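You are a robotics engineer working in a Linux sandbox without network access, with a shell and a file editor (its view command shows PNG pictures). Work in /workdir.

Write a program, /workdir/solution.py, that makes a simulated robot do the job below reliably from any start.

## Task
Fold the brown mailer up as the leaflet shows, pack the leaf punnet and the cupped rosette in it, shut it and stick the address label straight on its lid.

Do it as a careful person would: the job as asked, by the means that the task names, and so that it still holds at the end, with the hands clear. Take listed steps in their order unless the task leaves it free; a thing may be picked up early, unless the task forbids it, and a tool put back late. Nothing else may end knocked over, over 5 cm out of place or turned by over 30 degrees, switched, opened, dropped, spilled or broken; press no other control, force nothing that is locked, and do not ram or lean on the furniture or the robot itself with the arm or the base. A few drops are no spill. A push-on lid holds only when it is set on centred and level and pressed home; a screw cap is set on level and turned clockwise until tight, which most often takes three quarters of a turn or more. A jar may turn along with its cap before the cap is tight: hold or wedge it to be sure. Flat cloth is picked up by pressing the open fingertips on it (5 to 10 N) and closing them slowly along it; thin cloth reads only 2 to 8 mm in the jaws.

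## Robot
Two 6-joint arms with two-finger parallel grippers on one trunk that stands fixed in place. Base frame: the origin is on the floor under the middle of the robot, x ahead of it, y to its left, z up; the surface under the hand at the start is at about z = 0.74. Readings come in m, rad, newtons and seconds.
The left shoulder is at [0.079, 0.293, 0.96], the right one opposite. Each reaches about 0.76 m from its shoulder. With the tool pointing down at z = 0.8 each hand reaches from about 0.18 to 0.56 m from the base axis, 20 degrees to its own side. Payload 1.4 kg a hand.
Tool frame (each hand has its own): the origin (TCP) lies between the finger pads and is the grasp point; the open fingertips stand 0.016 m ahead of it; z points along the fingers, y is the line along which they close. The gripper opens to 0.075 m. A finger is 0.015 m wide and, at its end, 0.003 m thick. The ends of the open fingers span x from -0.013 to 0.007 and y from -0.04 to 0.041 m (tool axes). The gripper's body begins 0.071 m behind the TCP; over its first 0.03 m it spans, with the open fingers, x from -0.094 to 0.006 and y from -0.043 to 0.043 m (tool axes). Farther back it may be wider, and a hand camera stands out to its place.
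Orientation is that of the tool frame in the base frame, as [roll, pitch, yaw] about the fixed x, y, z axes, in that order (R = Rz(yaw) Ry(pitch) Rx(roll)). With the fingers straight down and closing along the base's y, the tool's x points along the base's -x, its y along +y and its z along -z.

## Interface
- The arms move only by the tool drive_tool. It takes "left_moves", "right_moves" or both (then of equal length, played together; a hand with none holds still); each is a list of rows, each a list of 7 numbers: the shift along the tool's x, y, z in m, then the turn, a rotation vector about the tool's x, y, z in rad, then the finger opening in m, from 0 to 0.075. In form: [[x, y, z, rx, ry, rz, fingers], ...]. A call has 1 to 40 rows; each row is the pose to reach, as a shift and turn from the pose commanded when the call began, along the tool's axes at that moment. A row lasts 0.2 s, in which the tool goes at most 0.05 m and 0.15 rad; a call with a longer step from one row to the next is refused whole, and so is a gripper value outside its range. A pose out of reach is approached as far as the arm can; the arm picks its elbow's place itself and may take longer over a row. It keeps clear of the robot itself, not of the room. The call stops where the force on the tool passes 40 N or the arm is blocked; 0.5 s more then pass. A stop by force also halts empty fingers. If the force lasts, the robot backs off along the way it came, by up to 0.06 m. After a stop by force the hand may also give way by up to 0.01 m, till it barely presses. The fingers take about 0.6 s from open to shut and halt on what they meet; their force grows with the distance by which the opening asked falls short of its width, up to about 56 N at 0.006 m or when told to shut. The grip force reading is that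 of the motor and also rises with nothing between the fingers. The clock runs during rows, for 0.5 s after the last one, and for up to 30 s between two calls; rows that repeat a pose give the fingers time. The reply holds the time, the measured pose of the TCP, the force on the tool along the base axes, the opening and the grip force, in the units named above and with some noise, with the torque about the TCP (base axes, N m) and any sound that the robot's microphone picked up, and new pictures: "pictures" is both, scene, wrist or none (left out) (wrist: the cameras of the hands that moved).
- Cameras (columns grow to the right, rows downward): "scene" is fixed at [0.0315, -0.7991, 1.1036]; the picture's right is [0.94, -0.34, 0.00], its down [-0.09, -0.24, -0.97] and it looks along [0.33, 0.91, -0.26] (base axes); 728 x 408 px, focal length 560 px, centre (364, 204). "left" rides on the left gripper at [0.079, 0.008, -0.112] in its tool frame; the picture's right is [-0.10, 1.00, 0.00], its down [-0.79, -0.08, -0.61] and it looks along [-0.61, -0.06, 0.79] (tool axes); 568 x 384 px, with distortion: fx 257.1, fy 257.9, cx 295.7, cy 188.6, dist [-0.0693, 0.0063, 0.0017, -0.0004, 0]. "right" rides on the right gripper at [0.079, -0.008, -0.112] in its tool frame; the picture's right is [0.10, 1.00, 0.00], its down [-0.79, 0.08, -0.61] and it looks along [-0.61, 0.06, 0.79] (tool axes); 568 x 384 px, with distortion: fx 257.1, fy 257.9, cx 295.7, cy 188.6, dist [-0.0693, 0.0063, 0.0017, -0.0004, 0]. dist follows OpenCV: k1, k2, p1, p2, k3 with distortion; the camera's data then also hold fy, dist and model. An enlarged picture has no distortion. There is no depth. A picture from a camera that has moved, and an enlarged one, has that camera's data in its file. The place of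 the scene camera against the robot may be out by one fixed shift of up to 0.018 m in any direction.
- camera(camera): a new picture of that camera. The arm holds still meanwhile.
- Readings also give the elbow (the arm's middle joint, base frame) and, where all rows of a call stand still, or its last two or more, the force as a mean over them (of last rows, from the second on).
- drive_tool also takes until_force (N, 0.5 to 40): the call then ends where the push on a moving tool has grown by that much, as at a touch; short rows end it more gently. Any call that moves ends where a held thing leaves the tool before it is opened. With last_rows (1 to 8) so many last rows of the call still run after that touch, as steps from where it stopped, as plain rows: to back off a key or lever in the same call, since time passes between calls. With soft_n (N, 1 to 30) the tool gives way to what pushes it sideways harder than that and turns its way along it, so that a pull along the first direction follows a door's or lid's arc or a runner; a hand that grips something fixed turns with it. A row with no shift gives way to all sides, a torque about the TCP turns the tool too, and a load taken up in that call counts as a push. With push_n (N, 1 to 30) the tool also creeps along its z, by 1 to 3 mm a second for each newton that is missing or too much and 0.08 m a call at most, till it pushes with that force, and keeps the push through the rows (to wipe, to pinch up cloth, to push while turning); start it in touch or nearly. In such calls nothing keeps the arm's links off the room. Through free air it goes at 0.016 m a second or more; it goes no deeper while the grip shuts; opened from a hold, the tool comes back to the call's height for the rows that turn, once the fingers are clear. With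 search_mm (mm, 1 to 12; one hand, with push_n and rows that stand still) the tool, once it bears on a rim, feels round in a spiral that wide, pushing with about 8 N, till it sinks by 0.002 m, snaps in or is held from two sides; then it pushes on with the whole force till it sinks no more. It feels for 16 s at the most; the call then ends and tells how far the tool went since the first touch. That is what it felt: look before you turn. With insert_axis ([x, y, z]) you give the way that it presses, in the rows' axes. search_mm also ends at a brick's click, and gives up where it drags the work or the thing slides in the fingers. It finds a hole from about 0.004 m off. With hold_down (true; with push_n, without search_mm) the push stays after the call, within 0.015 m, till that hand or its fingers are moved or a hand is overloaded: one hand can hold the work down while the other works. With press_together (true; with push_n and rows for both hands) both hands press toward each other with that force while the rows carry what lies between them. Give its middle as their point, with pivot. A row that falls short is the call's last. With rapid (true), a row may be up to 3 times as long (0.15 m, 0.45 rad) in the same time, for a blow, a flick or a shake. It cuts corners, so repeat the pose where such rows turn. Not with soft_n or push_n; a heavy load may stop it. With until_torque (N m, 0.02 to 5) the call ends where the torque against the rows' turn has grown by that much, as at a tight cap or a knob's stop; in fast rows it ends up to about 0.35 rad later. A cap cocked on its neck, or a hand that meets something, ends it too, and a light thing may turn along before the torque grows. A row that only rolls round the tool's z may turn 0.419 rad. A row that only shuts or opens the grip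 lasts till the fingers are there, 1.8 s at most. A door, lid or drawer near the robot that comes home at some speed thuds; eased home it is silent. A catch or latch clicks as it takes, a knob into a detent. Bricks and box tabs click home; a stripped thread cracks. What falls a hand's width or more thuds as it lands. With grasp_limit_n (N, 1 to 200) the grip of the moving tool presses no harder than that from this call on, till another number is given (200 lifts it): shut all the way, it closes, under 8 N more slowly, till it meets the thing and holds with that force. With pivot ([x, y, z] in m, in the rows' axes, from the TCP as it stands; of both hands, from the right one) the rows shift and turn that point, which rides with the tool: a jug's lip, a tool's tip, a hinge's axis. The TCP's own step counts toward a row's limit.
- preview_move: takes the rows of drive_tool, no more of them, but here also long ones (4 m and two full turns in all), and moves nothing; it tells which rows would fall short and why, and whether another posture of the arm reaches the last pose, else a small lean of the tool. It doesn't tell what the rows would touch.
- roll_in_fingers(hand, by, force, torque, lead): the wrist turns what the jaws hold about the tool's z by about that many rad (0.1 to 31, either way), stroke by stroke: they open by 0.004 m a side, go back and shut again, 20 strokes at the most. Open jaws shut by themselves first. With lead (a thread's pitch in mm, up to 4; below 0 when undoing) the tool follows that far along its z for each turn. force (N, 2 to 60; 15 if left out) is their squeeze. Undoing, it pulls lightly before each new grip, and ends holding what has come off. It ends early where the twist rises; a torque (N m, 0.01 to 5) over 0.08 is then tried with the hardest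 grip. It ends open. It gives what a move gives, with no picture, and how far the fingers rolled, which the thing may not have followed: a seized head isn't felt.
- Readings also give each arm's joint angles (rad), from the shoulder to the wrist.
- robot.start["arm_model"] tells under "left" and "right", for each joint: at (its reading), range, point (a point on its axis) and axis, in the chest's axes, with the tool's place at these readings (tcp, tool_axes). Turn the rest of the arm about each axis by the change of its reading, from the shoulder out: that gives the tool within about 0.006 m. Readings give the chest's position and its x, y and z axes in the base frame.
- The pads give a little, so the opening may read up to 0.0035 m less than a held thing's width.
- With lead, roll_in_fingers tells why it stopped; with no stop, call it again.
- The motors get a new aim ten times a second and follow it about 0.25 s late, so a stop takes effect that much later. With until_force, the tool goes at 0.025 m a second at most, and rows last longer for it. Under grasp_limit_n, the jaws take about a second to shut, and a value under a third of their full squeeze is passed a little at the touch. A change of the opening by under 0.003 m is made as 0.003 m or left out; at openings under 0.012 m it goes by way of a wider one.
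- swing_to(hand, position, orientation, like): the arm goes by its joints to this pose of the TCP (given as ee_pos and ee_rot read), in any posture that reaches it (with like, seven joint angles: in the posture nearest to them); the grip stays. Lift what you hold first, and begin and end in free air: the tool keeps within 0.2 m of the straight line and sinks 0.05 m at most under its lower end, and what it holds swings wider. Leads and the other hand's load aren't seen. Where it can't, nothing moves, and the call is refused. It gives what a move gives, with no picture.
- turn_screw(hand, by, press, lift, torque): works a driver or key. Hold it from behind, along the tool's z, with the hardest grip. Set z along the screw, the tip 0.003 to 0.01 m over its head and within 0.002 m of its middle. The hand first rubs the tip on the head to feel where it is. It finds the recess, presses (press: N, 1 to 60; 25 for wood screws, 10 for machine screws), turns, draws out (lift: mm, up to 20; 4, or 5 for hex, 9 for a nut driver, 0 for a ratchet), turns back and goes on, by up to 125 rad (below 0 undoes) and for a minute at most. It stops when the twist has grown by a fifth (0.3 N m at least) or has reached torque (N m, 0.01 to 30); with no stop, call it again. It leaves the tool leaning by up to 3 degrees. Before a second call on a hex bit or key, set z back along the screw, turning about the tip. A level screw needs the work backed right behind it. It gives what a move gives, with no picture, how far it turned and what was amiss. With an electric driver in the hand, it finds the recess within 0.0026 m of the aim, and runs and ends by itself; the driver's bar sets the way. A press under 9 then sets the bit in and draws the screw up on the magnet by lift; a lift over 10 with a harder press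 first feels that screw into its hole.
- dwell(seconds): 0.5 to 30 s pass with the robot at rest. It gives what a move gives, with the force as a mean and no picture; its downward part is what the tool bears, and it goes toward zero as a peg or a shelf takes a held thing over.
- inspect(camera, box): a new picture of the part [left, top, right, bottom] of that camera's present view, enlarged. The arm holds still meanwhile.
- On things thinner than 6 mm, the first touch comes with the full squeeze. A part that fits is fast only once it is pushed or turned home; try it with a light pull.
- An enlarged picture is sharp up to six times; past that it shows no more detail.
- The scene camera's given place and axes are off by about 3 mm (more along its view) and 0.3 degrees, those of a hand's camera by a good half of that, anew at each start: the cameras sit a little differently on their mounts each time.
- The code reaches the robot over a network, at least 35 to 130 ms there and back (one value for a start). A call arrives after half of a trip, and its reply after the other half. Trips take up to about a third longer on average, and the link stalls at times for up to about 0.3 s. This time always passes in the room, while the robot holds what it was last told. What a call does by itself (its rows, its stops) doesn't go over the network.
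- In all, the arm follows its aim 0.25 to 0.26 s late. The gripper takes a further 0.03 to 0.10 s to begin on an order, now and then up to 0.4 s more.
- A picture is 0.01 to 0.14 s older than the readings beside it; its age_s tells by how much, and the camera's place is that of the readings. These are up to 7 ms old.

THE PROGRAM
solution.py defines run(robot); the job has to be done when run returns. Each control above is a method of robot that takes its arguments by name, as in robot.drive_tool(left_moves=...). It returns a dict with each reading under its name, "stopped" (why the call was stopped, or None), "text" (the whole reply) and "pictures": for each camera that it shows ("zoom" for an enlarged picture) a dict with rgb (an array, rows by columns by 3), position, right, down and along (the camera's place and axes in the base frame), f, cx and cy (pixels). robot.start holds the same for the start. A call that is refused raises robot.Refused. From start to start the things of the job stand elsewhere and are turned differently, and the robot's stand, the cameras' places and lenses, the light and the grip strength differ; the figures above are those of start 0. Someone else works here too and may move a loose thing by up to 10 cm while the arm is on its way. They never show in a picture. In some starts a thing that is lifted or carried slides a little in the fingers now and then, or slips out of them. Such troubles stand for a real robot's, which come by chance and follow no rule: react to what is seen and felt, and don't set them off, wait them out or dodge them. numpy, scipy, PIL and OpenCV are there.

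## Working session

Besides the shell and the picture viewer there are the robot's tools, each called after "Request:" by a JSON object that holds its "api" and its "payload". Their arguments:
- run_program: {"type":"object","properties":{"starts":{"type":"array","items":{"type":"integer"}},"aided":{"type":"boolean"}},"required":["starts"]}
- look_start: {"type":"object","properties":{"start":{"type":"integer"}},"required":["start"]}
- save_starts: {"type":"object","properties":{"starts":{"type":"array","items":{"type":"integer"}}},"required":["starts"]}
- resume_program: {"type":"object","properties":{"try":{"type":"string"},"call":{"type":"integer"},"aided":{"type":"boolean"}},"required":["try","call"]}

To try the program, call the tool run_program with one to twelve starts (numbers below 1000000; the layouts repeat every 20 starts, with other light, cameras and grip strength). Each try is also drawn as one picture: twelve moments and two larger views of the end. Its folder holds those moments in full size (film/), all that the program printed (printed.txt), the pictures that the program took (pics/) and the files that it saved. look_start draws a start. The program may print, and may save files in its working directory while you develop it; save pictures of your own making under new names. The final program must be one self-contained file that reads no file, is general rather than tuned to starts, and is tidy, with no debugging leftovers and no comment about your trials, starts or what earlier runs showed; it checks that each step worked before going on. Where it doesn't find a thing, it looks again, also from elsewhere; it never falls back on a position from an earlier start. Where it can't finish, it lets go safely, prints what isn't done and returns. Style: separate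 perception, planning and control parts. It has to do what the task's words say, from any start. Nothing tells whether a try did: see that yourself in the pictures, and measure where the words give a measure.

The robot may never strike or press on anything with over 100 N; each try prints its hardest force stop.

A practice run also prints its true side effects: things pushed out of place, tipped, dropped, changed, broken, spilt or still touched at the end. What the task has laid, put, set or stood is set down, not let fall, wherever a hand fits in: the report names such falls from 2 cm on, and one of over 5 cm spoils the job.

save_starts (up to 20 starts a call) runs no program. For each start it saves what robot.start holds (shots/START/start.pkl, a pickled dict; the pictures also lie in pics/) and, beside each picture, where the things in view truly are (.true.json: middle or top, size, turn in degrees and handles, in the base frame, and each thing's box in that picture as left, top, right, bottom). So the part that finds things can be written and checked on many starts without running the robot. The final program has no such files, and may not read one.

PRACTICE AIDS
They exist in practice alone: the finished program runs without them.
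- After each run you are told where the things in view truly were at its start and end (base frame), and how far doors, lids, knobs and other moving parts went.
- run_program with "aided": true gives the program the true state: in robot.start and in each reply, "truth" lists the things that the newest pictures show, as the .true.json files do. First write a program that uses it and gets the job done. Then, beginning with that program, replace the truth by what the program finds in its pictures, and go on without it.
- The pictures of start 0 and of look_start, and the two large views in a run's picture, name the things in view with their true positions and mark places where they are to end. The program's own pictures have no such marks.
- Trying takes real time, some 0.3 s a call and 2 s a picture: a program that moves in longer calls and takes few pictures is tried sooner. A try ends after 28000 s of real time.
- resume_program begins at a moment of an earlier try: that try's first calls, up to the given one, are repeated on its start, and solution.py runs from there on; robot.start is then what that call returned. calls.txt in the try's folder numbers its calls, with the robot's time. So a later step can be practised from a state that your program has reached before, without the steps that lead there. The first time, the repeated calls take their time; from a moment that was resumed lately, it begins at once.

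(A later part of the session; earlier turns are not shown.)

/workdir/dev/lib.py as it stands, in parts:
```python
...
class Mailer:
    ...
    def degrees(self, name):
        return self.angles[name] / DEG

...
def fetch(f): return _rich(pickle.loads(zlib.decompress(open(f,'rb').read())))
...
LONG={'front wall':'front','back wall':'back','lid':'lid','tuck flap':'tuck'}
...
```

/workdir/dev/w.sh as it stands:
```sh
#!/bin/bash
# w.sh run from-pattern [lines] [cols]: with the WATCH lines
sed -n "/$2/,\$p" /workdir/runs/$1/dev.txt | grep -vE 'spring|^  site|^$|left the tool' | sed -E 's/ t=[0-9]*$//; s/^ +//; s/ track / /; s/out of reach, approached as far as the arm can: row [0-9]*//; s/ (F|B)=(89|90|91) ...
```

```bash
cd /workdir && cat src/d_track.py src/l_eye.py
```

```text
# ======================================================================
# Perception: the partly folded mailer, by the borders of its panels
# ======================================================================

def border_samples(step=0.007):
    """Points round both faces of every panel: the panel, the point, the border's direction, the crease it lies on."""
    names, rows = list(PANELS), []
    for k, (name, panel) in enumerate(PANELS.items()):
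        hinged = [other for other in names[1:] if name in (other, PANELS[other].parent)]
        for a, b in zip(panel.outline, np.roll(panel.outline, -1, 0)):
            along, count = unit(b - a), int(np.linalg.norm(b - a) / step)
            inward = np.cross(Z, along) * np.sign(np.cross(Z, along) @ (panel.outline.mean(0) - a))
            for point in a + np.outer((np.arange(count) + 0.5) / max(count, 1), b - a):
                crease = next((names.index(other) for other in hinged if abs(along @ PANELS[other].axis) > 0.99
                               and abs((point - PANELS[other].crease) @ PANELS[other].outward) < 2 * MM), 0)
                rows.append((k, point - Z * CARD / 2, along, crease))
                rows.append((k, point + Z * CARD / 2 + inward * 1.6 * MM * (crease > 0), along, crease))
    return map(np.array, zip(*rows))


BORDER_PANEL, BORDER_POINT, BORDER_WAY, BORDER_CREASE = border_samples()


def borders_of(names):
    return np.isin(np.array(list(PANELS))[BORDER_PANEL], list(names))


def borders(mailer):
    """The border points in the base frame, and for each a point 1 mm farther along the border."""
    poses = np.array(list(mailer.poses().values())[1:])[BORDER_PANEL]
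    return np.array([(poses[:, :3, :3] @ p[..., None])[..., 0] + poses[:, :3, 3]
                     for p in (BORDER_POINT, BORDER_POINT + BORDER_WAY * MM)])


class EdgeMap:
    """The edges of a picture, each as a vector at twice its angle, whose length is near 1 where it is clear."""

    def __init__(self, picture, middle, things):
        self.picture, self.things, self.offset = picture, things, np.zeros(2)
        self.scale = picture.focal[0] / np.linalg.norm(picture.pose[:3, 3] - middle) * MM
        self.width = max(0.9, 0.4 * self.scale)
        image = tint(picture.rgb, self.width) * np.float32([1, 0.6, 0.6])
        dx, dy = (cv2.Sobel(image, cv2.CV_32F, *order) * self.width / 8 for order in ((1, 0), (0, 1)))
        xx, yy, xy = (dx * dx).sum(2), (dy * dy).sum(2), (dx * dy).sum(2)
        strongest = cv2.dilate(xx + yy, np.ones((2 * round(1.6 * self.width) + 1,) * 2, np.uint8))
        self.fields = {0: np.dstack([xx - yy, 2 * xy]) / (strongest + 0.011 ** 2)[..., None]}
        for blur in (1, 2.5, 5):
            gain = np.hypot(blur * self.scale, self.width) / self.width
            self.fields[blur] = np.tanh(cv2.GaussianBlur(self.fields[0], (0, 0), blur * self.scale) * gain)

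    def visible(self, mailer, points, among):
        """The indices of those borders among the given ones that the picture shows."""
        eye, angles = self.picture.pose[:3, 3], np.array(list(mailer.angles.values()))
        sharp = (BORDER_CREASE == 0) | (np.abs(angles[BORDER_CREASE]) > 25 * DEG)
        which = np.flatnonzero(among & sharp & self.picture.sees(apply(inv(self.picture.pose), points[0])))
        rays = points[0, which] - eye
        rays /= np.linalg.norm(rays, axis=1, keepdims=True)
        end_on = np.abs((rays * (points[1] - points[0])[which]).sum(1)) > 0.93 * MM
        return which[~end_on & ~Blocks(mailer.boxes() | self.things).cover(eye, points[0, which] - 0.8 * MM * rays)]

    def place(self, points):
        """The pixels of border points, and the directions across the borders."""
        at, ahead = self.picture.project(points) + self.offset
        across = (ahead - at)[..., ::-1] * [-1, 1]
        return at, across / (np.linalg.norm(across, axis=-1, keepdims=True) + 1e-9)

    def strength(self, at, across, blur):
        field = sample(self.fields[blur], at, 0.0)
        return field[..., 0] * (across[..., 0] ** 2 - across[..., 1] ** 2) + 2 * field[..., 1] * across.prod(-1)


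class Tracker:
    """Fits the mailer to pictures, near an expected state.

    `spreads` tells by how many degrees some creases may be out; those with 0 are known for certain.
    """

    def __init__(self, pictures, expected, spreads, things):
        self.mailer = self.expected = expected
        self.loose = [name for name in CREASES if spreads.get(name, 0) > 3]
        self.spreads = {name: (spreads.get(name) or 1.0) * DEG for name in CREASES}
        self.free = [name for name in CREASES if spreads.get(name) != 0]
        self.maps = [EdgeMap(picture, expected.pose[:3, 3], things) for picture in pictures]

    def fit(self, reach, turn):
        """Search within `reach` and the angle `turn` of the expected pose; tell the best fit."""
        self.reach, self.turn = reach, turn
        self._find_pose()
        best = self._with_angles(self.loose)
        for name in self.free:
            if best.refuted(name) and best.support() > 0.2:
                trial = copy.copy(best)
                trial.spreads, trial.loose = best.spreads | {name: 50 * DEG}, [*best.loose, name]
                trial = trial._with_angles([member for member in family(name) if member in trial.loose])
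                if trial.rating() > best.rating() + 3 and max(trial.support([name]), trial.support(family(name))) > 0.27:
                    best = trial
        return best

    def strengths(self, mailer, names, blur):
        points, among = borders(mailer), borders_of(names)
        return np.concatenate([edges.strength(*edges.place(points[:, edges.visible(mailer, points, among)]), blur)
                               for edges in self.maps])

    def rating(self):
        return (self.strengths(self.mailer, PANELS, 1) - 0.2).sum()

    def support(self, names=PANELS):
        """How well the pictures bear out the borders of these panels, from 0 to 1."""
        found = self.strengths(self.mailer, names, 1)
        return found.sum() / (len(found) + 6)

    def refuted(self, name):
        """Whether the borders of a panel should show in the pictures, but do not."""
        return any((0.25 - self.strengths(self.mailer, names, 1)).sum() > 1.5 for names in ([name], family(name)))

    def sure(self):
        """Whether the fit needs no further picture. One side view alone can mistake a panel for its mirror image."""
        surprise = max(max(self.spreads[name] / 3, abs(self.mailer.angles[name] - self.expected.angles[name])) for name in CREASES)
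        return (self.support() > 0.4 and not any(map(self.refuted, self.free)) and (surprise < 9 * DEG or len(self.maps) > 2)
                and all(self.doubt[name] < 2.5 * DEG and self.support(family(name)) > 0.28 for name in self.loose))

    def _find_pose(self):
        points = borders(self.mailer)
        firm = ~borders_of(member for name in self.loose for member in family(name)) | borders_of(["base"])
        reach, turn = self.reach, self.turn
        for blur in [5] * (reach > 0.03) + [2.5]:
            u, v, yaw = grid(*(np.arange(-span, span + 1e-6, by * blur) for span, by in ((reach, 1.6 * MM), (reach, 1.6 * MM), (turn, 0.8 * DEG))))
            moves = self.mailer.site() @ level_pose(u, v, 0, yaw) @ inv(self.mailer.site())
            ratings = -((u ** 2 + v ** 2) / reach ** 2 + (yaw / turn) ** 2)
            for edges in self.maps:
                which = edges.visible(self.mailer, points, firm)
                for part in np.array_split(which[::1 + len(which) // 240], 1 + len(moves) // 3000):
                    ratings += edges.strength(*edges.place(np.array([apply(moves, p) for p in points[:, part]], np.float32)), blur).sum(1)
            self.mailer = self.mailer.placed(moves[ratings.argmax()] @ self.mailer.pose)
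            points, reach, turn = borders(self.mailer), 0.012, 6 * DEG

    def _with_angles(self, names):
        """The better of two fits: each crease is first told by its own panel, or by all that hang on it."""
        trials = [copy.copy(self) for _ in range(1 + any(PANELS[name].parent in names for name in names))]
        for trial, apart in zip(trials, ([], names)):
            for blur, widths, others in ((2.5, (3, 2, 1.5), apart), (1, (1.5, 1, 1, 0.7, 0.7), [])):
                for name in names:
                    trial._find_angle(name, blur, others)
                for width in widths:
                    trial._polish(width)
        return max(trials, key=Tracker.rating)

    def _find_angle(self, name, blur, others):
        later = [member for other in others if other in family(name)[1:] for member in family(other)]
        names = [member for member in family(name) if member not in later]
        lever = max((PANELS[member].outline - PANELS[name].crease).dot(PANELS[name].outward).max() for member in names)
        spread = self.spreads[name]
        middle, span = (self.expected.angles[name], 2.6 * spread) if blur > 2 else (self.mailer.angles[name], min(spread, 12 * DEG))
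        angles = middle + np.arange(-span, span, 1.5 * blur * MM / lever)
        tried = [self.mailer.folded(**{name: angle / DEG}) for angle in np.unique(np.clip(angles, -70 * DEG, 165 * DEG))]
        self.mailer = max(tried, key=lambda mailer: (self.strengths(mailer, names, blur) - 0.2).sum()
                          - 0.8 * ((mailer.angles[name] - self.expected.angles[name]) / spread) ** 2)

    def _changed(self, x):
        angles = {name: self.mailer.angles[name] + by for name, by in zip(self.spreads, x[6:])}
        return Mailer(self.mailer.pose @ twist(x[:6]), angles)

    def _polish(self, width):
        """One step that draws each border toward the edges within about `width` mm of it."""
        size, points = 6 + len(self.spreads), borders(self.mailer)
        nudged = np.array([borders(self._changed(1e-4 * e))[0] for e in np.eye(size)])
        astray = np.r_[untwist(inv(self.expected.pose) @ self.mailer.pose), [self.mailer.angles[n] - self.expected.angles[n] for n in self.spreads],
                       np.ravel([edges.offset for edges in self.maps])]
        spread = np.r_[self.reach, self.reach, 0.8 * MM, 0.8 * DEG, 0.8 * DEG, self.turn, list(self.spreads.values()),
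                       np.repeat([0.8 * edges.scale for edges in self.maps], 2)]
        rows, targets = [np.diag(1 / spread)], [-astray / spread]
        for k, edges in enumerate(self.maps):
            which = edges.visible(self.mailer, points, True)
            at, across = edges.place(points[:, which])
            steps = np.linspace(-2.5, 2.5, 21) * width * edges.scale
            pull = np.maximum(edges.strength(at[:, None] + steps[:, None] * across[:, None], across[:, None], 0), 0) ** 2
            pull *= np.exp(-0.5 * np.linspace(-2.5, 2.5, 21) ** 2) * (steps[1] - steps[0]) / edges.width
            weight = np.sqrt(pull.sum(1) / (pull.sum(1) + 0.3)) / (2.5 * width * edges.scale)
            slopes = np.zeros((len(which), len(spread)))
            slopes[:, :size] = ((edges.picture.project(nudged[:, which]) + edges.offset - at) * across).sum(2).T / 1e-4
            slopes[:, size + 2 * k:size + 2 * k + 2] = across
            rows.append(slopes * weight[:, None])
            targets.append(weight * (pull @ steps) / (pull.sum(1) + 1e-6))
        A = np.vstack(rows)
        covariance = inv(A.T @ A)
        step = covariance @ A.T @ np.concatenate(targets)
        self.doubt = dict(zip(["u", "v", "w", "pitch", "roll", "yaw", *self.spreads], np.sqrt(np.diag(covariance))))
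        self.mailer = self._changed(step[:size])
        for edges, by in zip(self.maps, step[size:].reshape(-1, 2)):
            edges.offset = edges.offset + by


def best_fit(pictures, states, spreads, things, reach):
    """The fit from the first of the states, unless that leaves doubts and another state fits better."""
    fits = []
    for state in states:
        fits.append(Tracker(pictures, state, spreads, things).fit(reach, max(8 * DEG, 4 * reach)))
        if fits[-1].sure():
            break
    return max(fits, key=Tracker.rating)


# ======================================================================
# Perception: where to look, and keeping the scene up to date
# ======================================================================

VIEW_WAYS = orientation_grid(40, 16, 52 * DEG)
OUTER_SPOTS = [(0.42, 0.32), (0.33, 0.25), (0.5, 0.2), (0.35, 0.45), (0.4, 0.0)]
USUAL_SIDE = {"rosette": "left", "punnet": "left", "label": "right"}


class Eye:
    def __init__(self, hands):
        self.hands, self.rig, self.scene = hands, hands.rig, hands.scene
        self.sightings, self.blanks = [], []

    def viewpoints(self, hand, target, distances, above_centre=0.36):
        """Poses of a hand whose camera looks at the target past the fingers, and what each costs."""
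        sight = unit([0, -above_centre, 1])
        poses = np.concatenate([tip_pose(VIEW_WAYS, target, apply(self.rig.mounts[hand], sight * d)) for d in distances])
        judge = self.hands.judge(hand, self.rig[OTHER[hand]].balls() + [0, 0, 0, 0.025])
        over_plinth = (poses @ self.rig.mounts[hand])[:, 0, 3] < 0.19
        return poses, judge.cost(poses, self.rig[hand].width, self.scene.mailer.boxes()) + 20 * over_plinth

    def aim(self, hand, points, distance, bearing=Z):
        """Bring a hand's camera to where it sees the points, from above or from the side of the bearing."""
        points = np.reshape(points, (-1, 3))[::1 + np.size(points) // 90]
        target, arm = (points.min(0) + points.max(0)) / 2, self.rig[hand]
        poses, cost = self.viewpoints(hand, target, [distance, 1.2 * distance])
        cameras, lens = poses @ self.rig.mounts[hand], self.rig.lenses[hand]
        away = cameras[:, :3, 3] - target
        cost += 30 * (1 - away @ unit(bearing) / np.linalg.norm(away, axis=1)) + 0.5 * np.abs(inverse(hand, poses) - arm.joints).max(1)
        own = moved_balls(inv(self.rig.mounts[hand]), np.vstack([hand_balls(hand, arm.width), RAIL_BALLS]))
        for k in np.argsort(cost)[:150]:
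            local = apply(inv(cameras[k]), points)
            hidden = (behind_balls(cameras[k, None, :3, 3], points, self.rig[OTHER[hand]].balls())[0] | ~lens.sees(local)
                      | behind_balls(np.zeros((1, 3)), local, own[own[:, 2] > own[:, 3]])[0])
            cost[k] -= 14 * (1 - hidden.mean())
        if cost.min() > 40:
            raise Trouble(f"the {hand} hand finds no place to look from")
        self.hands.go(hand, poses[cost.argmin()], settle=False)

    def look_down_at(self, hand, target, distance, bearing=Z):
        self.aim(hand, target, distance, bearing)
        return self.rig.look(hand)

    def sight_blank(self, picture):
        """Find the flat blank in a hand's picture, and refit the calibration and the blank's place to it."""
        fit = fit_blank(picture, self.scene.mailer.pose, 3.2 * DEG)
        if not fit.good:
            fit = max((fit_blank(picture, guess, 0) for guess in search_blank(picture)), key=lambda f: f.matched)
        if not fit.good:
            return False
        seen = picture.pose @ fit.pose
        for blanks in [self.blanks] * bool(self.blanks) + [self.blanks + [seen]]:
            sightings = self.sightings + [Sighting(picture, fit, len(blanks) - 1)]
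            calibrations, blanks, misfits = calibrate(sightings, blanks)
            if misfits.max() < 12:
                break
        if misfits[-1] > 12:
            return False
        self.sightings, self.blanks = sightings, list(blanks)
        self.scene.mailer = Mailer(blanks[-1])
        for hand in HANDS:
            self.rig[hand].recalibrate(calibrations[hand])
        return True

    def calibrate_arm(self, hand, count=9):
        """Look at the blank from postures that differ as much as they can."""
        targets = [[0.33, -SIDE[hand] * y, TABLE_TOP] for y in (0.02, -0.08, 0.12)]
        tried, in_sight = [], False
        while sum(s.picture.hand == hand for s in self.sightings) < count:
            if len(tried) > 3 * count:
                raise Trouble(f"the {hand} arm could not be calibrated")
            if not (in_sight or any(self.sight_blank(self.look_down_at(hand, target, 0.33)) for target in targets)):
                raise Trouble("the flat mailer was not found")
            tried.append(self.rig[hand].joints)
            poses, cost = self.viewpoints(hand, apply(self.scene.mailer.pose, [0, 0.03, 0]), [0.25, 0.3], 0.25)
            joints = inverse(hand, poses)
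            novelty = np.linalg.norm((joints[:, None] - tried) * [2, 2, 2, 1.5, 1.5, 0.7], axis=2).min(1)
            self.hands.go(hand, poses[np.argmax(np.minimum(novelty, 0.6 * len(tried)) - 0.3 * cost)], settle=False)
            in_sight = self.sight_blank(self.rig.look(hand))
            tried += [self.rig[hand].joints] * (not in_sight)

    def zoom(self, name, points):
        """A picture of a camera, enlarged to show the points."""
        camera = self.rig.camera(name)
        size = np.array([camera.width, camera.height])
        at = np.clip(camera.project(points), 0, size)
        half = size * np.clip(((at.max(0) - at.min(0) + 16) / size).max(), 0.17, 1) / 2
        middle = np.clip((at.max(0) + at.min(0)) / 2, half, size - half)
        return self.rig.look(name, [*(middle - half), *(middle + half)])

    def place_scene_camera(self):
        blank = self.scene.mailer.pose
        for _ in range(2):
            picture = self.zoom("scene", apply(blank, OUTLINE))
            fit = fit_blank(picture, blank, 1.6 * DEG)
            if fit.good:
                self.rig.lenses["scene"].pose = picture.pose @ place_camera(Sighting(picture, fit, 0), blank)

    def survey(self):
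        """Calibrate the arms and the fixed camera on the flat blank, and find the things round it."""
        for hand in HANDS:
            self.hands.park(hand, OPEN)
        for hand in HANDS:
            self.calibrate_arm(hand)
            self.hands.park(hand)
        self.place_scene_camera()
        self.find_leaflet()
        for name in USUAL_SIDE:
            self.find(name)
        self.find_board()
        self.scene.unexplored.remove("table top")

    def find_board(self):
        """Find the board that the goods stand on."""
        middle = level_pose(*np.mean([self.scene.places[name][:2, 3] for name in GOODS], axis=0), BOARD_TOP, 0)
        picture = self.look_down_at(self.free_hand(middle), middle[:3, 3], 0.33)
        self.scene.places["board"] = LOOKS["board"].search([picture], middle, (0.06, 0.06), np.pi)[0]

    def find_leaflet(self):
        """Find where the leaflet stands; till then the arms keep off the whole far side of the table."""
        pictures = [self.rig.look("scene")]
        for hand in HANDS:
            s = SIDE[hand]
            pictures.append(self.look_down_at(hand, [0.6, -s * 0.05, 0.76], 0.45, [-1, -s * 0.4, 1]))
            self.hands.park(hand)
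        T, rating = LOOKS["leaflet"].search(pictures, level_pose(0.68, 0, TABLE_TOP, -np.pi / 2), (0.35, 0.2), 50 * DEG)
        if rating > 0.3:
            self.scene.places["leaflet"] = T
            self.scene.unexplored.remove("far side")

    def find(self, name):
        """Look for a thing where it was last seen, and then all over the table; tell the hand that is nearest to it."""
        usual = USUAL_SIDE[name]
        spots = [(x, -SIDE[hand] * y) for hand in (usual, OTHER[usual]) for x, y in OUTER_SPOTS]
        last = self.scene.places.get(name)
        if last is not None and self.look_closely(name, last, 0.03):
            return nearest_hand(self.scene.places[name])
        for x, y in ([] if last is None else [last[:2, 3]]) + spots:
            frame = level_pose(x, y, FEEDER_TOP if name == "label" else BOARD_TOP, -np.pi / 2)
            picture = self.look_down_at(self.free_hand(frame), frame[:3, 3], 0.33)
            guess, _ = LOOKS[name].search([picture], frame, (0.27, 0.22), np.pi)
            if self.look_closely(name, guess, 0.012):
                return nearest_hand(self.scene.places[name])
        raise Trouble(f"the {name} was not found")

    def free_hand(self, T):
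        """The hand nearest to a pose, with the other one out of its way."""
        hand = nearest_hand(T)
        if np.linalg.norm((self.rig[OTHER[hand]].tip() - T[:3, 3])[:2]) < 0.3:
            self.hands.park(OTHER[hand])
        return hand

    def look_closely(self, name, guess, reach):
        """Whether the thing lies within reach of the guess; if so, its place is noted."""
        if name in GOODS:
            guess = level_pose(*guess[:2, 3], self.scene.level_at(guess), yaw_of(guess))
        T = self.examine(self.free_hand(guess), name, guess, reach, [Z])
        if T is not None:
            self.scene.places[name] = T
        return T is not None

    def examine(self, hand, name, guess, reach, bearings=(None,), turn=np.pi):
        """The pose of a thing near the guess, as seen from one of the bearings, or from where the hand is; or None."""
        look = LOOKS[name]
        corners = apply(guess, (min(look.radius, 0.075) + reach) * np.c_[(*grid((-1, 1), (-1, 1)), np.zeros(4))])
        for bearing in bearings:
            if bearing is not None:
                self.aim(hand, corners, 0.22, bearing)
            T, rating = look.search([self.zoom(hand, corners)], guess, (reach, reach), turn)
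            if rating > 0.17:
                return T
        return None

    def track(self, hand, spreads, reach=0.016, others=()):
        """Measure where the mailer is and how it is folded.

        `spreads` tells by how many degrees some creases may be out, and `others` are states that it may be in instead.
        """
        expected, s = self.scene.mailer.placed(self.scene.mailer.site()), SIDE[hand]
        points = borders(expected)[0]
        watched = points[borders_of(["base", "front", "back", *spreads])]
        pictures = []
        for bearing in ((0.35 * s, -0.25, 1), (s, -0.3, 1), (0, -0.8, 1), (-0.2 * s, 0.2, 1)):
            with contextlib.suppress(Trouble):
                self.aim(hand, watched, 0.28, expected.site()[:3, :3] @ bearing)
            pictures += [self.zoom(camera, points) for camera in ([hand] if pictures else [hand, "scene"])]
            tracker = best_fit(pictures, [expected, *others], spreads, self.scene.things(), reach)
            if tracker.sure():
                break
        if tracker.support() < 0.3:
            raise Trouble("the mailer is not where it was expected")
        self.scene.mailer = tracker.mailer


def nearest_hand(T):
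    return "left" if T[1, 3] > 0 else "right"
```

```bash
cd /workdir/dev && cat t9.py && cat full.py && ls ../runs | tail -30 && ls ../runs/114_start39 | head -80 | tr '\n' ' '
```

```text
from lib import *
import glob,time,sys
def differ(M,t,names):
    d=untwist(inv(t.pose)@M.pose); k={v:SHORT[n] for n,v in LONG.items()}
    a={k[n]:(M.angles[n]-t.angles[n])/DEG for n in names}
    return '%.1f %.1f %.1f° '%(*d[:2]*1000,d[5]/DEG)+' '.join(f'{n}{x:+.0f}' for n,x in a.items() if abs(x)>1.5)
if __name__=='__main__':
  for f in sys.argv[1:]:
    pics,exp,spr,things,a,t,seen=fetch(f)
    if not isinstance(exp,list): exp,a=[exp.placed(exp.site())],a[0]
    for p in pics: p.depth=p.depth.astype(np.float32)
    print(f[8:],show(t))
    for n in range(2,len(pics)+1):
        t0=time.time(); tr=best_fit(pics[:n],exp,spr,things,a)
        print('   ',n,'%.0fs s%.2f'%(time.time()-t0,tr.support()),'SURE' if tr.sure() else [k for k in CREASES if tr.refuted(k)]+[f'{k}:{tr.doubt[k]/DEG:.1f}/{tr.support(family(k)):.2f}' for k in tr.loose if tr.doubt[k]>2.5*DEG or tr.support(family(k))<.28],show(tr.mailer).split('(')[0],'|',differ(tr.mailer,t,[LONG[n] for n in seen if n in LONG]))
        if tr.sure(): break
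    ims=[]
    for p in pics:
        im=np.ascontiguousarray(p.rgb[...,::-1]).copy(); e=EdgeMap(p,t.pose[:3,3],things); P=borders(tr.mailer)
        for x,y in p.project(P[0][e.visible(tr.mailer,P,True)]): cv2.circle(im,(int(x),int(y)),1,(0,0,255),-1)
        ims.append(cv2.resize(im,(568,384)))
    ims+=[ims[0]*0]*(-len(ims)%3); cv2.imwrite('/tmp/tr.png',np.vstack([np.hstack(ims[k:k+3]) for k in range(0,len(ims),3)]))

import traceback,time as _time
USE_TRUTH=True; STOP_AFTER=None; DEV={'O':np.eye(4)}
TN={'label':'address label','board':'small brown potting board','punnet':'leaf punnet','rosette':'cupped rosette'}
def lean_pic(p):
    p=copy.copy(p); p.depth=p.depth.astype(np.float16); return p
def truly(robot,M):
    O=DEV['O']; t=true_mailer(robot.seen,M.placed(inv(O)@M.pose)); return t.placed(O@t.pose)
def differ(M,t,names):
    d=untwist(inv(t.pose)@M.pose); k={v:SHORT[n] for n,v in LONG.items()}
    a={k[n]:(M.angles[n]-t.angles[n])/DEG for n in names}
    bad=np.linalg.norm(d[:2])>.004 or abs(d[5])>2*DEG or any(abs(x)>(7 if n[1:] not in('t','i') else 14) for n,x in a.items())
    return bad,'%.1f %.1f %.1f %.1f° '%(*d[:3]*1000,d[5]/DEG)+' '.join(f'{n}{x:+.0f}' for n,x in a.items() if abs(x)>2.5)
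_best=best_fit
def best_fit(*a): DEV['tracker']=t=_best(*a); DEV['targs']=a; return t
def complete(rig,hand,M,names,most=2):
    r=rig.robot; tried=set()
    for n in names:
        for cam in (hand,'scene'):
            if most and n not in [LONG.get(k) for k in r.seen] and 'truth' in r.start:
                c=rig.camera(cam); at=c.project(apply(M.poses()[n],np.r_[CENTRE[n],0]*MM))
                if 0<at[0]<c.width and 0<at[1]<c.height:
                    at=np.clip(at,[50,34],[c.width-50,c.height-34]); r.inspect(camera=cam,box=[int(x) for x in (*(at-[50,34]),*(at+[50,34]))]); most-=1
def shown(M,r):
    seen={SHORT[n] for n in r.seen if n in SHORT}; return re.sub(r'(\w+)=',lambda m:m[1]+('=' if m[1] in seen else '?'),show(M))
_track=Eye.track
def track(s,hand,spreads,*a,**k):
    r=s.rig.robot; r.seen={}; err=None; DEV['tracker']=None
    try: _track(s,hand,spreads,*a,**k)
    except Trouble as e: err=e
    tr=DEV['tracker']
    if tr is None: raise err
    complete(s.rig,hand,tr.mailer,tr.loose)
    t=truly(r,tr.mailer) if r.seen else None
    bad,txt=differ(tr.mailer,t,[LONG[n] for n in r.seen if n in LONG]) if t else (False,'')
    say(f"  #{r.calls} track {hand[0]}{len(tr.maps)} s={tr.support():.2f}",shown(t,r) if t else show(tr.mailer),'|',txt,'BAD'*int(bad),err or '')
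    pics,*rest=DEV['targs']; keep(f'tr_{r.calls:04d}',([lean_pic(p) for p in pics],*rest,t,list(r.seen)))
    if t and USE_TRUTH and (bad or err): s.scene.mailer=t
    elif err: raise err
Eye.track=track
_search=Look.search
def search(s,pictures,frame,reach,turn):
    T,rating=_search(s,pictures,frame,reach,turn); r=DEV['robot']; n=next(k for k,v in LOOKS.items() if v is s); t=r.truth.get(TN.get(n.replace('loose ','')))
    e=' err %.1f %.1f %.1f°'%(*(T[:2,3]-apply(DEV['O'],t['centre'])[:2])*1000,wrap(yaw_of(T)-t['yaw']*DEG)/DEG) if t else ''
    say(f'  #{r.calls} look {n} {reach[0]:.2f} r={rating:.2f} (%.0f %.0f %.0f)'%(*T[:2,3]*1000,yaw_of(T)/DEG)+e)
    keep(f'lk_{r.calls:04d}',(n,[lean_pic(p) for p in pictures],frame,reach,turn,t,DEV['O'])); return T,rating
Look.search=search
_psc=Eye.place_scene_camera
def psc(s):
    r=s.rig.robot; _psc(s); M=s.scene.mailer
    if r.seen:
        DEV['O']=np.eye(4); DEV['O']=M.site()@inv(truly(r,M).site()); say(f'  #{r.calls} blank',show(M),'offset',(M.pose[:2,3]-apply(inv(DEV['O']),M.pose[:3,3])[:2])*1000,'%.1f°'%(yaw_of(DEV['O'])/DEG),len(s.sightings),len(s.blanks))
Eye.place_scene_camera=psc
_follow=Hands.follow
def follow(s,stroke,*a,**k):
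    if k.get('parts',slice(None)).start is None: say(f'  #{s.rig.robot.calls} {stroke.hand} stroke on {stroke.rows[-1][1].panel} cost %.1f'%stroke.cost,why(s,stroke) if stroke.cost>12 else '')
    _follow(s,stroke,*a,**k)
def why(s,S):
    J=s.judge(S.hand); worst={}
    for T,k in S.rows[::2]:
        for n,c in J.parts(T[None],k.span(),k.slabs(),k.strain()).items(): worst[n]=max(worst.get(n,0),c[0])
    return {n:round(float(c)) for n,c in worst.items() if c>2}
Hands.follow=follow
_site=Job.site_for
def site_for(s,*a):
    T,c=_site(s,*a); say('  site (%.0f %.0f %.0f) %.1f'%(*T[:2,3]*1000,yaw_of(T)/DEG,c)); return T,c
Job.site_for=site_for
def save(job,name):
    rig=copy.copy(job.rig); rig.lenses={n:copy.copy(l) for n,l in rig.lenses.items()}
    for l in rig.lenses.values(): l.rgb=l.depth=None
    r=job.rig.robot; keep(f'ck_{r.calls:04d}',(r.calls,(rig,job.scene,job.spring,job.holds,DEV['O'],DEV['stage'],{k:v for k,v in job.__dict__.items() if k not in('rig','scene','spring','holds','hands','eye')}))); say(f'#{r.calls} {name} t={job.rig.reply["time"]:.0f}')
def stepped(name):
    f=getattr(Job,name)
    def g(s,*a):
        save(s,name+' '+' '.join(x for x in a if isinstance(x,str)))
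        try: return f(s,*a)
        except Trouble as e: say('  TROUBLE',e); raise
    setattr(Job,name,g)
for _n in 'scoop lift_back sweep set_back set_ear roll put_in straighten_lid set_wing bend_flap tuck_flap stick_label fold_sides pack'.split(): stepped(_n)
_note=Spring.note
def note(s,name,top,rest): say('  spring %s top %.0f rest %.1f share %.3f'%(name,top,rest,rest/(top-9))); _note(s,name,top,rest)
Spring.note=note
def begin(robot):
    if 'CHECKPOINT' in globals():
        robot,rig,scene,spring,holds,DEV['O'],stage,*more=restore(robot)
        for l in rig.lenses.values(): l.depth=np.full((l.height,l.width),9,np.float32)
        job=object.__new__(Job); job.rig,job.scene,job.spring,job.holds=rig,scene,spring,holds; job.hands=Hands(rig,scene); job.eye=Eye(job.hands); job.latched=set(); job.__dict__.update(*more)
    else: robot=Spy(robot); job=Job(robot); stage=None
    DEV['robot']=robot; DEV['stage']=stage; return job
def go_on(job):
    stages=job.stages(); names=list(stages); t0=_time.time()
    try:
        for n in names[names.index(DEV['stage']) if DEV['stage'] else 0:]:
            DEV['stage']=n; stages[n]()
            if n==STOP_AFTER: break
        print('done',DEV['stage'])
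    except Exception as e:
        print('FAILED in',DEV['stage'],repr(e)); say(traceback.format_exc()[-900:] if not isinstance(e,Trouble) else '')
    save(job,'end real %.0f'%(_time.time()-t0))
def run(robot): go_on(begin(robot))
WATCH=False
def follow2(s,stroke,approach=True,braced=False,parts=slice(None),**o):
    if not WATCH: return follow(s,stroke,approach,braced,parts=parts,**o)
    r=s.rig.robot; P=stroke.parts(); idx=list(range(len(P)))[parts]
    for j in idx:
        (follow if j==0 else _follow)(s,stroke,approach and j==idx[0],braced,parts=slice(j or None,j+1),**o); k=P[j][-1][1]; a=s.rig[stroke.hand]
        r.seen={}; complete(s.rig,stroke.hand,k.mailer,[k.panel if k.panel!='base' else 'front']); r.camera(camera=stroke.hand) if WATCH>2 else 0; r.camera(camera='scene') if WATCH>1 or not r.seen else 0; t=truly(r,k.mailer)
        f3=lambda v:'%.0f,%.0f,%.0f'%tuple(v*1000); say('     #%d'%r.calls,f3(apply(inv(t.poses()[k.panel])@a.tool(),k.tool)),'/',f3(k.point),'lag',f3(a.lag()@t.pose[:3,:3]),'w%.0f'%(a.width*1000),shown(t,r))
Hands.follow=follow2

_flat=Job.flatten
def flat(s,side):
    a=s.mailer.pose[:3,3]; c=s.rig.robot.calls
    try: _flat(s,side)
    finally: say('  flat w%.1f moved %.1f calls %d'%(s.rig[side].width*1000,(s.mailer.pose[:3,3]-a)@s.mailer.pose[:3,0]*1000,s.rig.robot.calls-c))
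Job.flatten=flat
_bring=Job.bring
def bring(s,hand,site,*a):
    say('  #%d bring %s (%.0f %.0f %.0f)'%(s.rig.robot.calls,hand,*site[:2,3]*1000,yaw_of(site)/DEG)); _bring(s,hand,site,*a)
Job.bring=bring
107_start3
108_start3
109_start0
109_start1
109_start10
109_start11
109_start12
109_start13
109_start2
109_start4
109_start5
109_start6
109_start7
109_start9
110_start7
111_start6
112_start6
113_start6
114_start23
114_start24
114_start25
114_start27
114_start28
114_start33
114_start34
114_start35
114_start36
114_start37
114_start38
114_start39
calls.txt ck_0065.pkz ck_0126.pkz ck_0173.pkz ck_0209.pkz ck_0212.pkz ck_0229.pkz ck_0245.pkz ck_0260.pkz ck_0276.pkz ck_0314.pkz ck_0333.pkz ck_0356.pkz ck_0438.pkz ck_0473.pkz ck_0491.pkz ck_0555.pkz ck_0572.pkz ck_0609.pkz ck_0644.pkz ck_0690.pkz ck_0723.pkz ck_0763.pkz ck_0800.pkz ck_0880.pkz ck_1034.pkz dev.txt film film.png lk_0051.pkz lk_0053.pkz lk_0055.pkz lk_0057.pkz lk_0059.pkz lk_0061.pkz lk_0063.pkz lk_0065.pkz lk_0574.pkz lk_0580.pkz lk_0609.pkz lk_0612.pkz lk_0614.pkz lk_0616.pkz lk_0622.pkz lk_0646.pkz lk_0648.pkz lk_0650.pkz lk_0657.pkz lk_0687.pkz lk_0882.pkz lk_0903.pkz log.txt pics printed.txt solution.py tr_0081.pkz tr_0090.pkz tr_0126.pkz tr_0144.pkz tr_0173.pkz tr_0209.pkz tr_0225.pkz tr_0241.pkz tr_0256.pkz tr_0272.pkz tr_0292.pkz tr_0314.pkz tr_0333.pkz tr_0356.pkz tr_0362.pkz tr_0379.pkz tr_0438.pkz tr_0455.pkz tr_0473.pkz tr_0491.pkz tr_0503.pkz tr_0555.pkz tr_0564.pkz tr_0577.pkz tr_0606.pkz 
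```

```bash
cd /workdir/dev && cat > q20.py <<'EOF'
from lib import *
import glob
# all tracks with a nearly shut lid
for f in sorted(glob.glob('../runs/1[01][0-9]_start*/tr_*.pkz')):
    import os
    n=int(f[-8:-4])
    if n<650: continue
    pics,exp,spr,things,a,t,seen=fetch(f)
    if t is None or t.degrees('lid')<70: continue
    print(f[8:],len(pics),{k:v for k,v in spr.items() if v},'B%.1f L%.1f T%.1f F%.1f'%tuple(t.degrees(n) for n in('back','lid','tuck','front')),'lid' in [LONG.get(k) for k in seen], 'exp L%.0f'%exp[0].degrees('lid') if isinstance(exp,list) else '')
EOF
python3 q20.py 2>&1 | tail -60
```

```text
114_start23/tr_0723.pkz 2 {'lid': 6} B91.2 L91.5 T88.1 F89.2 True exp L90
114_start23/tr_0735.pkz 2 {'lid': 6} B91.2 L91.5 T88.1 F89.2 True exp L90
114_start23/tr_0746.pkz 2 {'lid': 6} B91.2 L91.5 T88.1 F89.2 True exp L90
114_start23/tr_0770.pkz 2 {} B91.2 L91.5 T88.1 F89.2 True exp L87
114_start23/tr_0801.pkz 2 {'lid': 6} B91.2 L91.5 T88.1 F89.2 True exp L88
114_start23/tr_0814.pkz 2 {'lid': 6} B91.2 L91.5 T88.1 F89.2 True exp L90
114_start33/tr_0773.pkz 2 {'lid': 6} B91.2 L91.5 T88.1 F89.2 True exp L90
114_start33/tr_0802.pkz 3 {} B91.2 L91.5 T88.1 F89.2 True exp L87
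114_start33/tr_0836.pkz 3 {'lid': 6} B91.2 L91.5 T88.1 F89.2 True exp L88
114_start34/tr_0764.pkz 2 {'lid': 6} B91.2 L81.3 T97.4 F89.3 True exp L90
114_start34/tr_0777.pkz 2 {'lid': 6} B91.2 L81.3 T97.4 F89.4 True exp L90
114_start34/tr_0790.pkz 2 {'lid': 6} B91.2 L81.3 T97.4 F89.4 True exp L90
114_start34/tr_0803.pkz 2 {'lid': 6} B91.2 L81.3 T97.4 F89.4 True exp L90
114_start34/tr_0816.pkz 2 {'lid': 6} B91.2 L81.3 T97.4 F89.4 True exp L90
114_start34/tr_0829.pkz 2 {'lid': 6} B91.2 L81.3 T97.4 F89.4 True exp L90
114_start34/tr_0842.pkz 2 {'lid': 6} B91.2 L81.3 T97.4 F89.4 True exp L90
114_start34/tr_0855.pkz 2 {'lid': 6} B91.2 L81.3 T97.4 F89.4 True exp L90
114_start35/tr_0733.pkz 2 {'lid': 6} B91.2 L91.5 T88.1 F89.2 True exp L90
114_start35/tr_0756.pkz 2 {} B91.2 L91.5 T88.1 F89.2 True exp L88
114_start35/tr_0787.pkz 2 {'lid': 6} B91.2 L91.5 T88.1 F89.2 True exp L88
114_start35/tr_0800.pkz 2 {'lid': 6} B91.2 L91.5 T88.1 F89.2 True exp L90
114_start35/tr_0813.pkz 2 {'lid': 6} B91.2 L91.5 T88.1 F89.2 True exp L90
114_start35/tr_0824.pkz 2 {'lid': 6} B91.2 L91.5 T88.1 F89.2 True exp L90
114_start35/tr_0836.pkz 2 {'lid': 6} B91.2 L91.5 T88.1 F89.2 True exp L90
114_start37/tr_0757.pkz 2 {'lid': 6} B91.2 L91.4 T88.2 F89.2 True exp L90
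114_start37/tr_0781.pkz 5 {} B91.2 L91.4 T88.2 F89.2 True exp L89
114_start37/tr_0814.pkz 2 {'lid': 6} B91.0 L81.4 T97.2 F89.4 True exp L90
114_start37/tr_0826.pkz 2 {'lid': 6} B91.2 L91.3 T88.3 F89.2 True exp L90
114_start39/tr_0854.pkz 2 {'lid': 6} B91.2 L91.3 T88.3 F89.2 True exp L90
114_start39/tr_0865.pkz 2 {'lid': 6} B91.2 L91.4 T88.2 F89.2 True exp L90
114_start39/tr_0876.pkz 2 {'lid': 6} B91.2 L91.4 T88.2 F89.2 True exp L90
114_start39/tr_0901.pkz 2 {} B91.2 L91.4 T88.2 F89.2 True exp L87
114_start39/tr_0933.pkz 2 {'lid': 6} B91.2 L91.5 T88.1 F89.2 True exp L87
114_start39/tr_0946.pkz 2 {'lid': 6} B91.2 L91.3 T88.3 F89.2 True exp L90
114_start39/tr_0957.pkz 2 {'lid': 6} B91.2 L91.3 T88.3 F89.2 True exp L90
114_start39/tr_0968.pkz 2 {'lid': 6} B91.2 L91.4 T88.2 F89.2 True exp L90
114_start39/tr_0979.pkz 2 {'lid': 6} B91.2 L91.4 T88.2 F89.2 True exp L90
114_start39/tr_0990.pkz 2 {'lid': 6} B91.2 L91.3 T88.3 F89.2 True exp L90
114_start39/tr_1001.pkz 2 {'lid': 6} B91.2 L91.3 T88.3 F89.2 True exp L90
114_start39/tr_1012.pkz 2 {'lid': 6} B91.2 L91.3 T88.3 F89.2 True exp L90
114_start39/tr_1023.pkz 2 {'lid': 6} B91.2 L91.3 T88.3 F89.2 True exp L90
114_start39/tr_1034.pkz 2 {'lid': 6} B91.2 L91.3 T88.3 F89.2 True exp L90
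```

```bash
cd /workdir/dev && grep -n "class Spy" -A48 dev*.py lib_*.py 2>/dev/null | head -90; ls *.py | tr '\n' ' '; cat build.py
```

```text
lib_old.py:844:class Spy:
lib_old.py-845-    def __init__(s,robot,calls=0): s._r=robot; s.calls=calls; s.start=robot.start; s.Refused=robot.Refused; s.truth={}
lib_old.py-846-    def __getattr__(s,n):
lib_old.py-847-        f=getattr(s._r,n)
lib_old.py-848-        def g(**k):
lib_old.py-849-            r=f(**k); s.calls+=1
lib_old.py-850-            if r.get('truth') and r.get('pictures'): s.truth={t['name'].replace('brown mailer ',''):t for t in r['truth']}
lib_old.py-851-            if r.get('stopped') or 'short' in r['text']: print('  !!',s.calls,r.get('stopped'),[l[:200] for l in r['text'].split('\n') if 'short' in l])
lib_old.py-852-            for l in r['text'].split('\n'):
lib_old.py-853-                if 'sound' in l or 'click' in l or 'thud' in l or 'heard' in l: print('  ~~',s.calls,l[:150])
lib_old.py-854-            return r
lib_old.py-855-        return g
lib_old.py-856-def _plain(o):
lib_old.py-857-    if isinstance(o,Spy): return None
lib_old.py-858-    if type(o).__module__==Spy.__module__: return ('@',type(o).__name__,{k:_plain(v) for k,v in o.__dict__.items() if k!='reply'})
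lib_old.py-859-    if isinstance(o,dict): return {k:_plain(v) for k,v in o.items()}
lib_old.py-860-    if isinstance(o,(list,tuple)): return type(o)(_plain(v) for v in o)
lib_old.py-861-    return o
lib_old.py-862-def _rich(o):
lib_old.py-863-    if isinstance(o,tuple) and len(o)==3 and isinstance(o[0],str) and o[0]=='@':
lib_old.py-864-        x=object.__new__(globals()[o[1]]); x.__dict__.update({k:_rich(v) for k,v in o[2].items()}); return x
lib_old.py-865-    if isinstance(o,dict): return {k:_rich(v) for k,v in o.items()}
lib_old.py-866-    if isinstance(o,(list,tuple)): return type(o)(_rich(v) for v in o)
lib_old.py-867-    return o
lib_old.py-868-def keep(name,o): open(name+'.pkz','wb').write(zlib.compress(pickle.dumps(_plain(o)),1))
lib_old.py-869-def fetch(f): return _rich(pickle.loads(zlib.decompress(open(f,'rb').read())))
lib_old.py-870-def checkpoint(robot,name,*o): keep('ck_'+name,(robot.calls,o)); print('checkpoint',name,'call',robot.calls)
lib_old.py-871-def restore(robot):
lib_old.py-872-    calls,o=_rich(pickle.loads(zlib.decompress(base64.b64decode(CHECKPOINT))))
lib_old.py-873-    robot=Spy(robot,calls); rig=o[0]; rig.robot=robot; rig.reply=robot.start
lib_old.py-874-    for a in rig.arms.values(): a.__dict__.setdefault('push',np.zeros(3))
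lib_old.py-875-    return (robot,)+tuple(o)
build.py c1.py c2.py c3.py c4.py c5.py c6.py c7.py c8.py c9.py cal1.py cal2.py common.py common2.py ctl0.py e1.py e10.py e11.py e12.py e13.py e14.py e15.py e16.py e17.py e18.py e19.py e2.py e20.py e21.py e22.py e23.py e24.py e25.py e26.py e27.py e28.py e29.py e3.py e30.py e31.py e32.py e33.py e34.py e35.py e36.py e37.py e38.py e39.py e4.py e40.py e41.py e42.py e43.py e44.py e45.py e46.py e47.py e48.py e49.py e5.py e50.py e51.py e52.py e53.py e6.py e7.py e8.py e9.py ed.py ed1.py fake.py flat.py full.py g1.py gp.py kin.py lay.py lg.py lib.py lib_old.py logq.py mont.py off.py ov.py p1.py piv.py pr.py pv.py q1.py q10.py q11.py q12.py q13.py q14.py q15.py q16.py q17.py q18.py q2.py q20.py q3.py q4.py q5.py q6.py q7.py q8.py q9.py r1.py r2.py rect.py spy.py t.py t1.py t2.py t9.py vw.py import sys,glob,base64
src=''.join(open(f).read() for f in sorted(glob.glob('/workdir/src/*.py')))+open('/workdir/dev/spy.py').read()
open('/workdir/dev/lib.py','w').write(src)
for a in sys.argv[1:]:
    src+=('\nCHECKPOINT=globals().get("CHECKPOINT",[])+[%r]\n'%base64.b64encode(open(a,'rb').read()) if a.endswith('.pkz') else open(a).read())
if sys.argv[1:]: open('/workdir/solution.py','w').write(src); compile(src,'s','exec')
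```

```bash
cd /workdir/dev && grep -n "look punnet\|look rosette" ../runs/114_start3[3-9]/dev.txt ../runs/114_start23/dev.txt | awk -F'#' '{split($2,a," "); if (a[1]>400) print}' | cut -c1-150 | sed 's/..\/runs\///' | awk 'NR%1==0' | grep -v "0.27 " | grep " 0.03 " | head -40; ./w.sh 114_start34 '#711' 40 230
```

```text
114_start33/dev.txt:172:  #530 look rosette 0.03 r=0.53 (414 423 -5) err 1.8 -0.5 -57.8°
114_start33/dev.txt:176:  #561 look rosette 0.03 r=0.50 (382 8 153) err 0.1 -0.8 110.7°
114_start33/dev.txt:178:  #564 look punnet 0.03 r=0.32 (493 362 52) err 0.9 -0.1 -0.8°
114_start33/dev.txt:182:  #602 look punnet 0.03 r=0.34 (371 -53 -8) err -2.3 -1.6 -0.6°
114_start34/dev.txt:166:  #514 look rosette 0.03 r=0.53 (399 459 -152) err 0.6 1.5 -160.5°
114_start34/dev.txt:170:  #550 look rosette 0.03 r=0.49 (378 18 74) err -0.2 0.3 7.7°
114_start34/dev.txt:172:  #552 look punnet 0.03 r=0.32 (414 360 8) err 0.9 1.5 -0.6°
114_start34/dev.txt:176:  #589 look punnet 0.03 r=0.38 (370 -47 -8) err -1.5 -0.2 0.4°
114_start35/dev.txt:160:  #497 look rosette 0.03 r=0.52 (534 182 -158) err 2.8 -0.6 24.3°
114_start35/dev.txt:164:  #529 look rosette 0.03 r=0.51 (387 -4 -178) err -1.2 -0.3 -84.7°
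114_start35/dev.txt:166:  #531 look punnet 0.03 r=0.39 (537 283 178) err 2.4 0.0 -0.0°
114_start35/dev.txt:170:  #569 look punnet 0.03 r=0.44 (374 -64 170) err -1.2 0.4 0.3°
114_start37/dev.txt:165:  #515 look rosette 0.03 r=0.49 (529 333 -52) err 0.1 1.9 46.8°
114_start37/dev.txt:169:  #552 look rosette 0.03 r=0.50 (391 -5 156) err 0.4 0.3 -179.7°
114_start37/dev.txt:171:  #554 look punnet 0.03 r=0.26 (431 350 -99) err 0.2 3.2 -0.2°
114_start37/dev.txt:175:  #593 look punnet 0.03 r=0.43 (381 -71 170) err 0.1 0.6 0.5°
114_start39/dev.txt:194:  #574 look rosette 0.03 r=0.51 (372 268 -22) err 1.4 1.3 -75.7°
114_start39/dev.txt:198:  #609 look rosette 0.03 r=0.52 (386 -24 -124) err 0.3 1.0 172.2°
114_start39/dev.txt:200:  #612 look punnet 0.03 r=-0.00 (390 130 -25) err -61.8 -78.9 -79.0°
114_start39/dev.txt:208:  #646 look punnet 0.03 r=0.15 (459 204 54) err 5.9 -4.4 0.5°
114_start39/dev.txt:214:  #687 look punnet 0.03 r=0.24 (372 -85 -7) err -1.7 1.7 -0.4°
114_start23/dev.txt:157:  #487 look rosette 0.03 r=0.50 (419 271 -165) err 0.2 0.2 80.3°
114_start23/dev.txt:161:  #516 look rosette 0.03 r=0.51 (387 -7 156) err 0.1 1.4 -39.5°
114_start23/dev.txt:163:  #518 look punnet 0.03 r=0.37 (508 315 115) err -1.2 2.6 -0.4°
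114_start23/dev.txt:167:  #550 look punnet 0.03 r=0.42 (379 -67 169) err -0.1 2.1 0.2°
#711 l2 s=0.62 B?91 L=54 T=12 lw=92 rw=92 (373 -14 -0 -97.2) | -1.5 0.1 -0.5 0.4°  
#711 tuck_flap 
#712 right stroke on back cost 0.4 
#721 -22,100,-12 / -20,101,-12 lag -0,-0,-0 w0 F?91 L=54 T?110 lw=92 rw=92 (373 -14 -0 -97.2)
#723 -21,100,-7 / -20,101,-4 lag -0,1,0 w0 F?91 L=54 T?110 lw=92 rw=92 (372 -14 0 -96.5)
#723 left stroke on tuck cost 4.9 
#733 -28,263,5 / -20,265,-2 lag -2,-2,-3 w0 F?91 L=52 T=12 lw=92 rw=92 (371 -16 -0 -95.0)
#735 -32,267,7 / -20,265,-2 lag -5,-6,-2 w0 F?91 L=60 T=25 lw=92 rw=92 (372 -16 -0 -94.4)
#738 -31,274,-1 / -20,265,-2 lag 1,25,-2 w0 F?91 L=30 T=114 lw=92 rw=92 (349 -18 2 -93.2) tilt u0 v3
#740 -30,273,1 / -20,265,-2 lag -0,10,-0 w0 F?90 L=31 T=114 lw=92 rw=92 (349 -17 3 -93.3) tilt u-0 v3
#742 -30,272,2 / -20,265,-2 lag -3,0,-1 w0 F?91 L=34 T=117 lw=92 rw=92 (355 -16 4 -92.6) tilt u-0 v4
#744 -29,272,1 / -20,265,-2 lag -3,-1,-3 w0 F?90 L=35 T=132 lw=92 rw=92 (355 -16 4 -92.6) tilt u-0 v5
#747 right stroke on lid cost 3.6 
#752 27,183,-3 / 32,182,-1 lag -0,7,10 w0 F?88 B?88 L=60 T=119 lw=92 rw=92 (369 -17 0 -96.2)
#756 31,178,-3 / 32,182,-2 lag 0,-2,11 w0 F?90 L=82 T=97 lw=92 rw=92 (367 -16 0 -103.1)
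#759 31,178,-3 / 32,182,-2 lag 0,-2,11 w0 F?90 L=82 T=97 lw=92 rw=92 (367 -16 0 -103.1)
#761 28,183,-32 / 32,182,-40 lag -4,-4,2 w0 F?90 L=81 T=97 lw=92 rw=92 (366 -14 0 -103.5)
#764 r2 s=0.58 L=81 T=97 lw=92 rw=92 (366 -14 0 -103.5) | -0.9 1.3 0.3 0.1° L+4 T-7  
#764 right stroke on lid cost 0.1 
#769 34,184,-1 / 32,182,-2 lag 2,-3,9 w0 F?92 L=82 T=97 lw=92 rw=92 (366 -14 0 -103.5)
#772 34,184,-1 / 32,182,-2 lag 2,-3,9 w0 F?92 L=82 T=97 lw=92 rw=92 (366 -14 0 -103.5)
#774 32,185,-27 / 32,182,-40 lag -0,-1,-3 w0 F?92 L=81 T=97 lw=92 rw=92 (366 -14 0 -103.5)
#777 r2 s=0.59 L=81 T=97 lw=92 rw=92 (366 -14 0 -103.5) | 0.4 1.3 0.3 0.2° T-8 
#777 right stroke on lid cost 0.1 
#782 34,184,-1 / 32,182,-2 lag 1,-4,9 w0 F?90 L=82 T=97 lw=92 rw=92 (366 -14 0 -103.5)
#785 33,184,-1 / 32,182,-2 lag 1,-4,9 w0 F?90 L=82 T=97 lw=92 rw=92 (366 -14 0 -103.5)
#787 31,185,-27 / 32,182,-40 lag -2,-1,-3 w0 F?90 L=81 T=97 lw=92 rw=92 (366 -14 0 -103.5)
#790 r2 s=0.55 L=81 T=97 lw=92 rw=92 (366 -14 0 -103.5) | -1.7 0.8 -0.1 0.3° T-8 
#790 right stroke on lid cost 0.1 
#795 32,184,-1 / 32,182,-2 lag 2,-3,9 w0 F?90 L=82 T=97 lw=92 rw=92 (366 -14 0 -103.5)
#798 32,184,-1 / 32,182,-2 lag 2,-3,9 w0 F?90 L=82 T=97 lw=92 rw=92 (366 -14 0 -103.5)
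#800 29,186,-26 / 32,182,-40 lag -2,-1,-4 w0 F?90 L=81 T=97 lw=92 rw=92 (366 -14 0 -103.5)
#803 r2 s=0.56 L=81 T=97 lw=92 rw=92 (366 -14 0 -103.5) | -1.1 0.5 0.2 0.4° T-8 
#803 right stroke on lid cost 0.1 
#808 36,182,-1 / 32,182,-2 lag 4,-1,10 w0 F?90 L=82 T=97 lw=92 rw=92 (366 -14 0 -103.5)
#811 35,182,-1 / 32,182,-2 lag 4,-1,9 w0 F?90 L=82 T=97 lw=92 rw=92 (366 -14 0 -103.5)
#813 31,183,-29 / 32,182,-40 lag -0,3,-1 w0 F?90 L=81 T=97 lw=92 rw=92 (366 -14 0 -103.5)
#816 r2 s=0.51 L=81 T=97 lw=92 rw=92 (366 -14 0 -103.5) | 0.4 3.4 0.2 -1.2° T-6  
#816 right stroke on lid cost 0.1 
#821 34,185,-1 / 32,182,-2 lag 2,-4,10 w0 F?91 L=82 T=97 lw=92 rw=92 (366 -14 0 -103.5)
```

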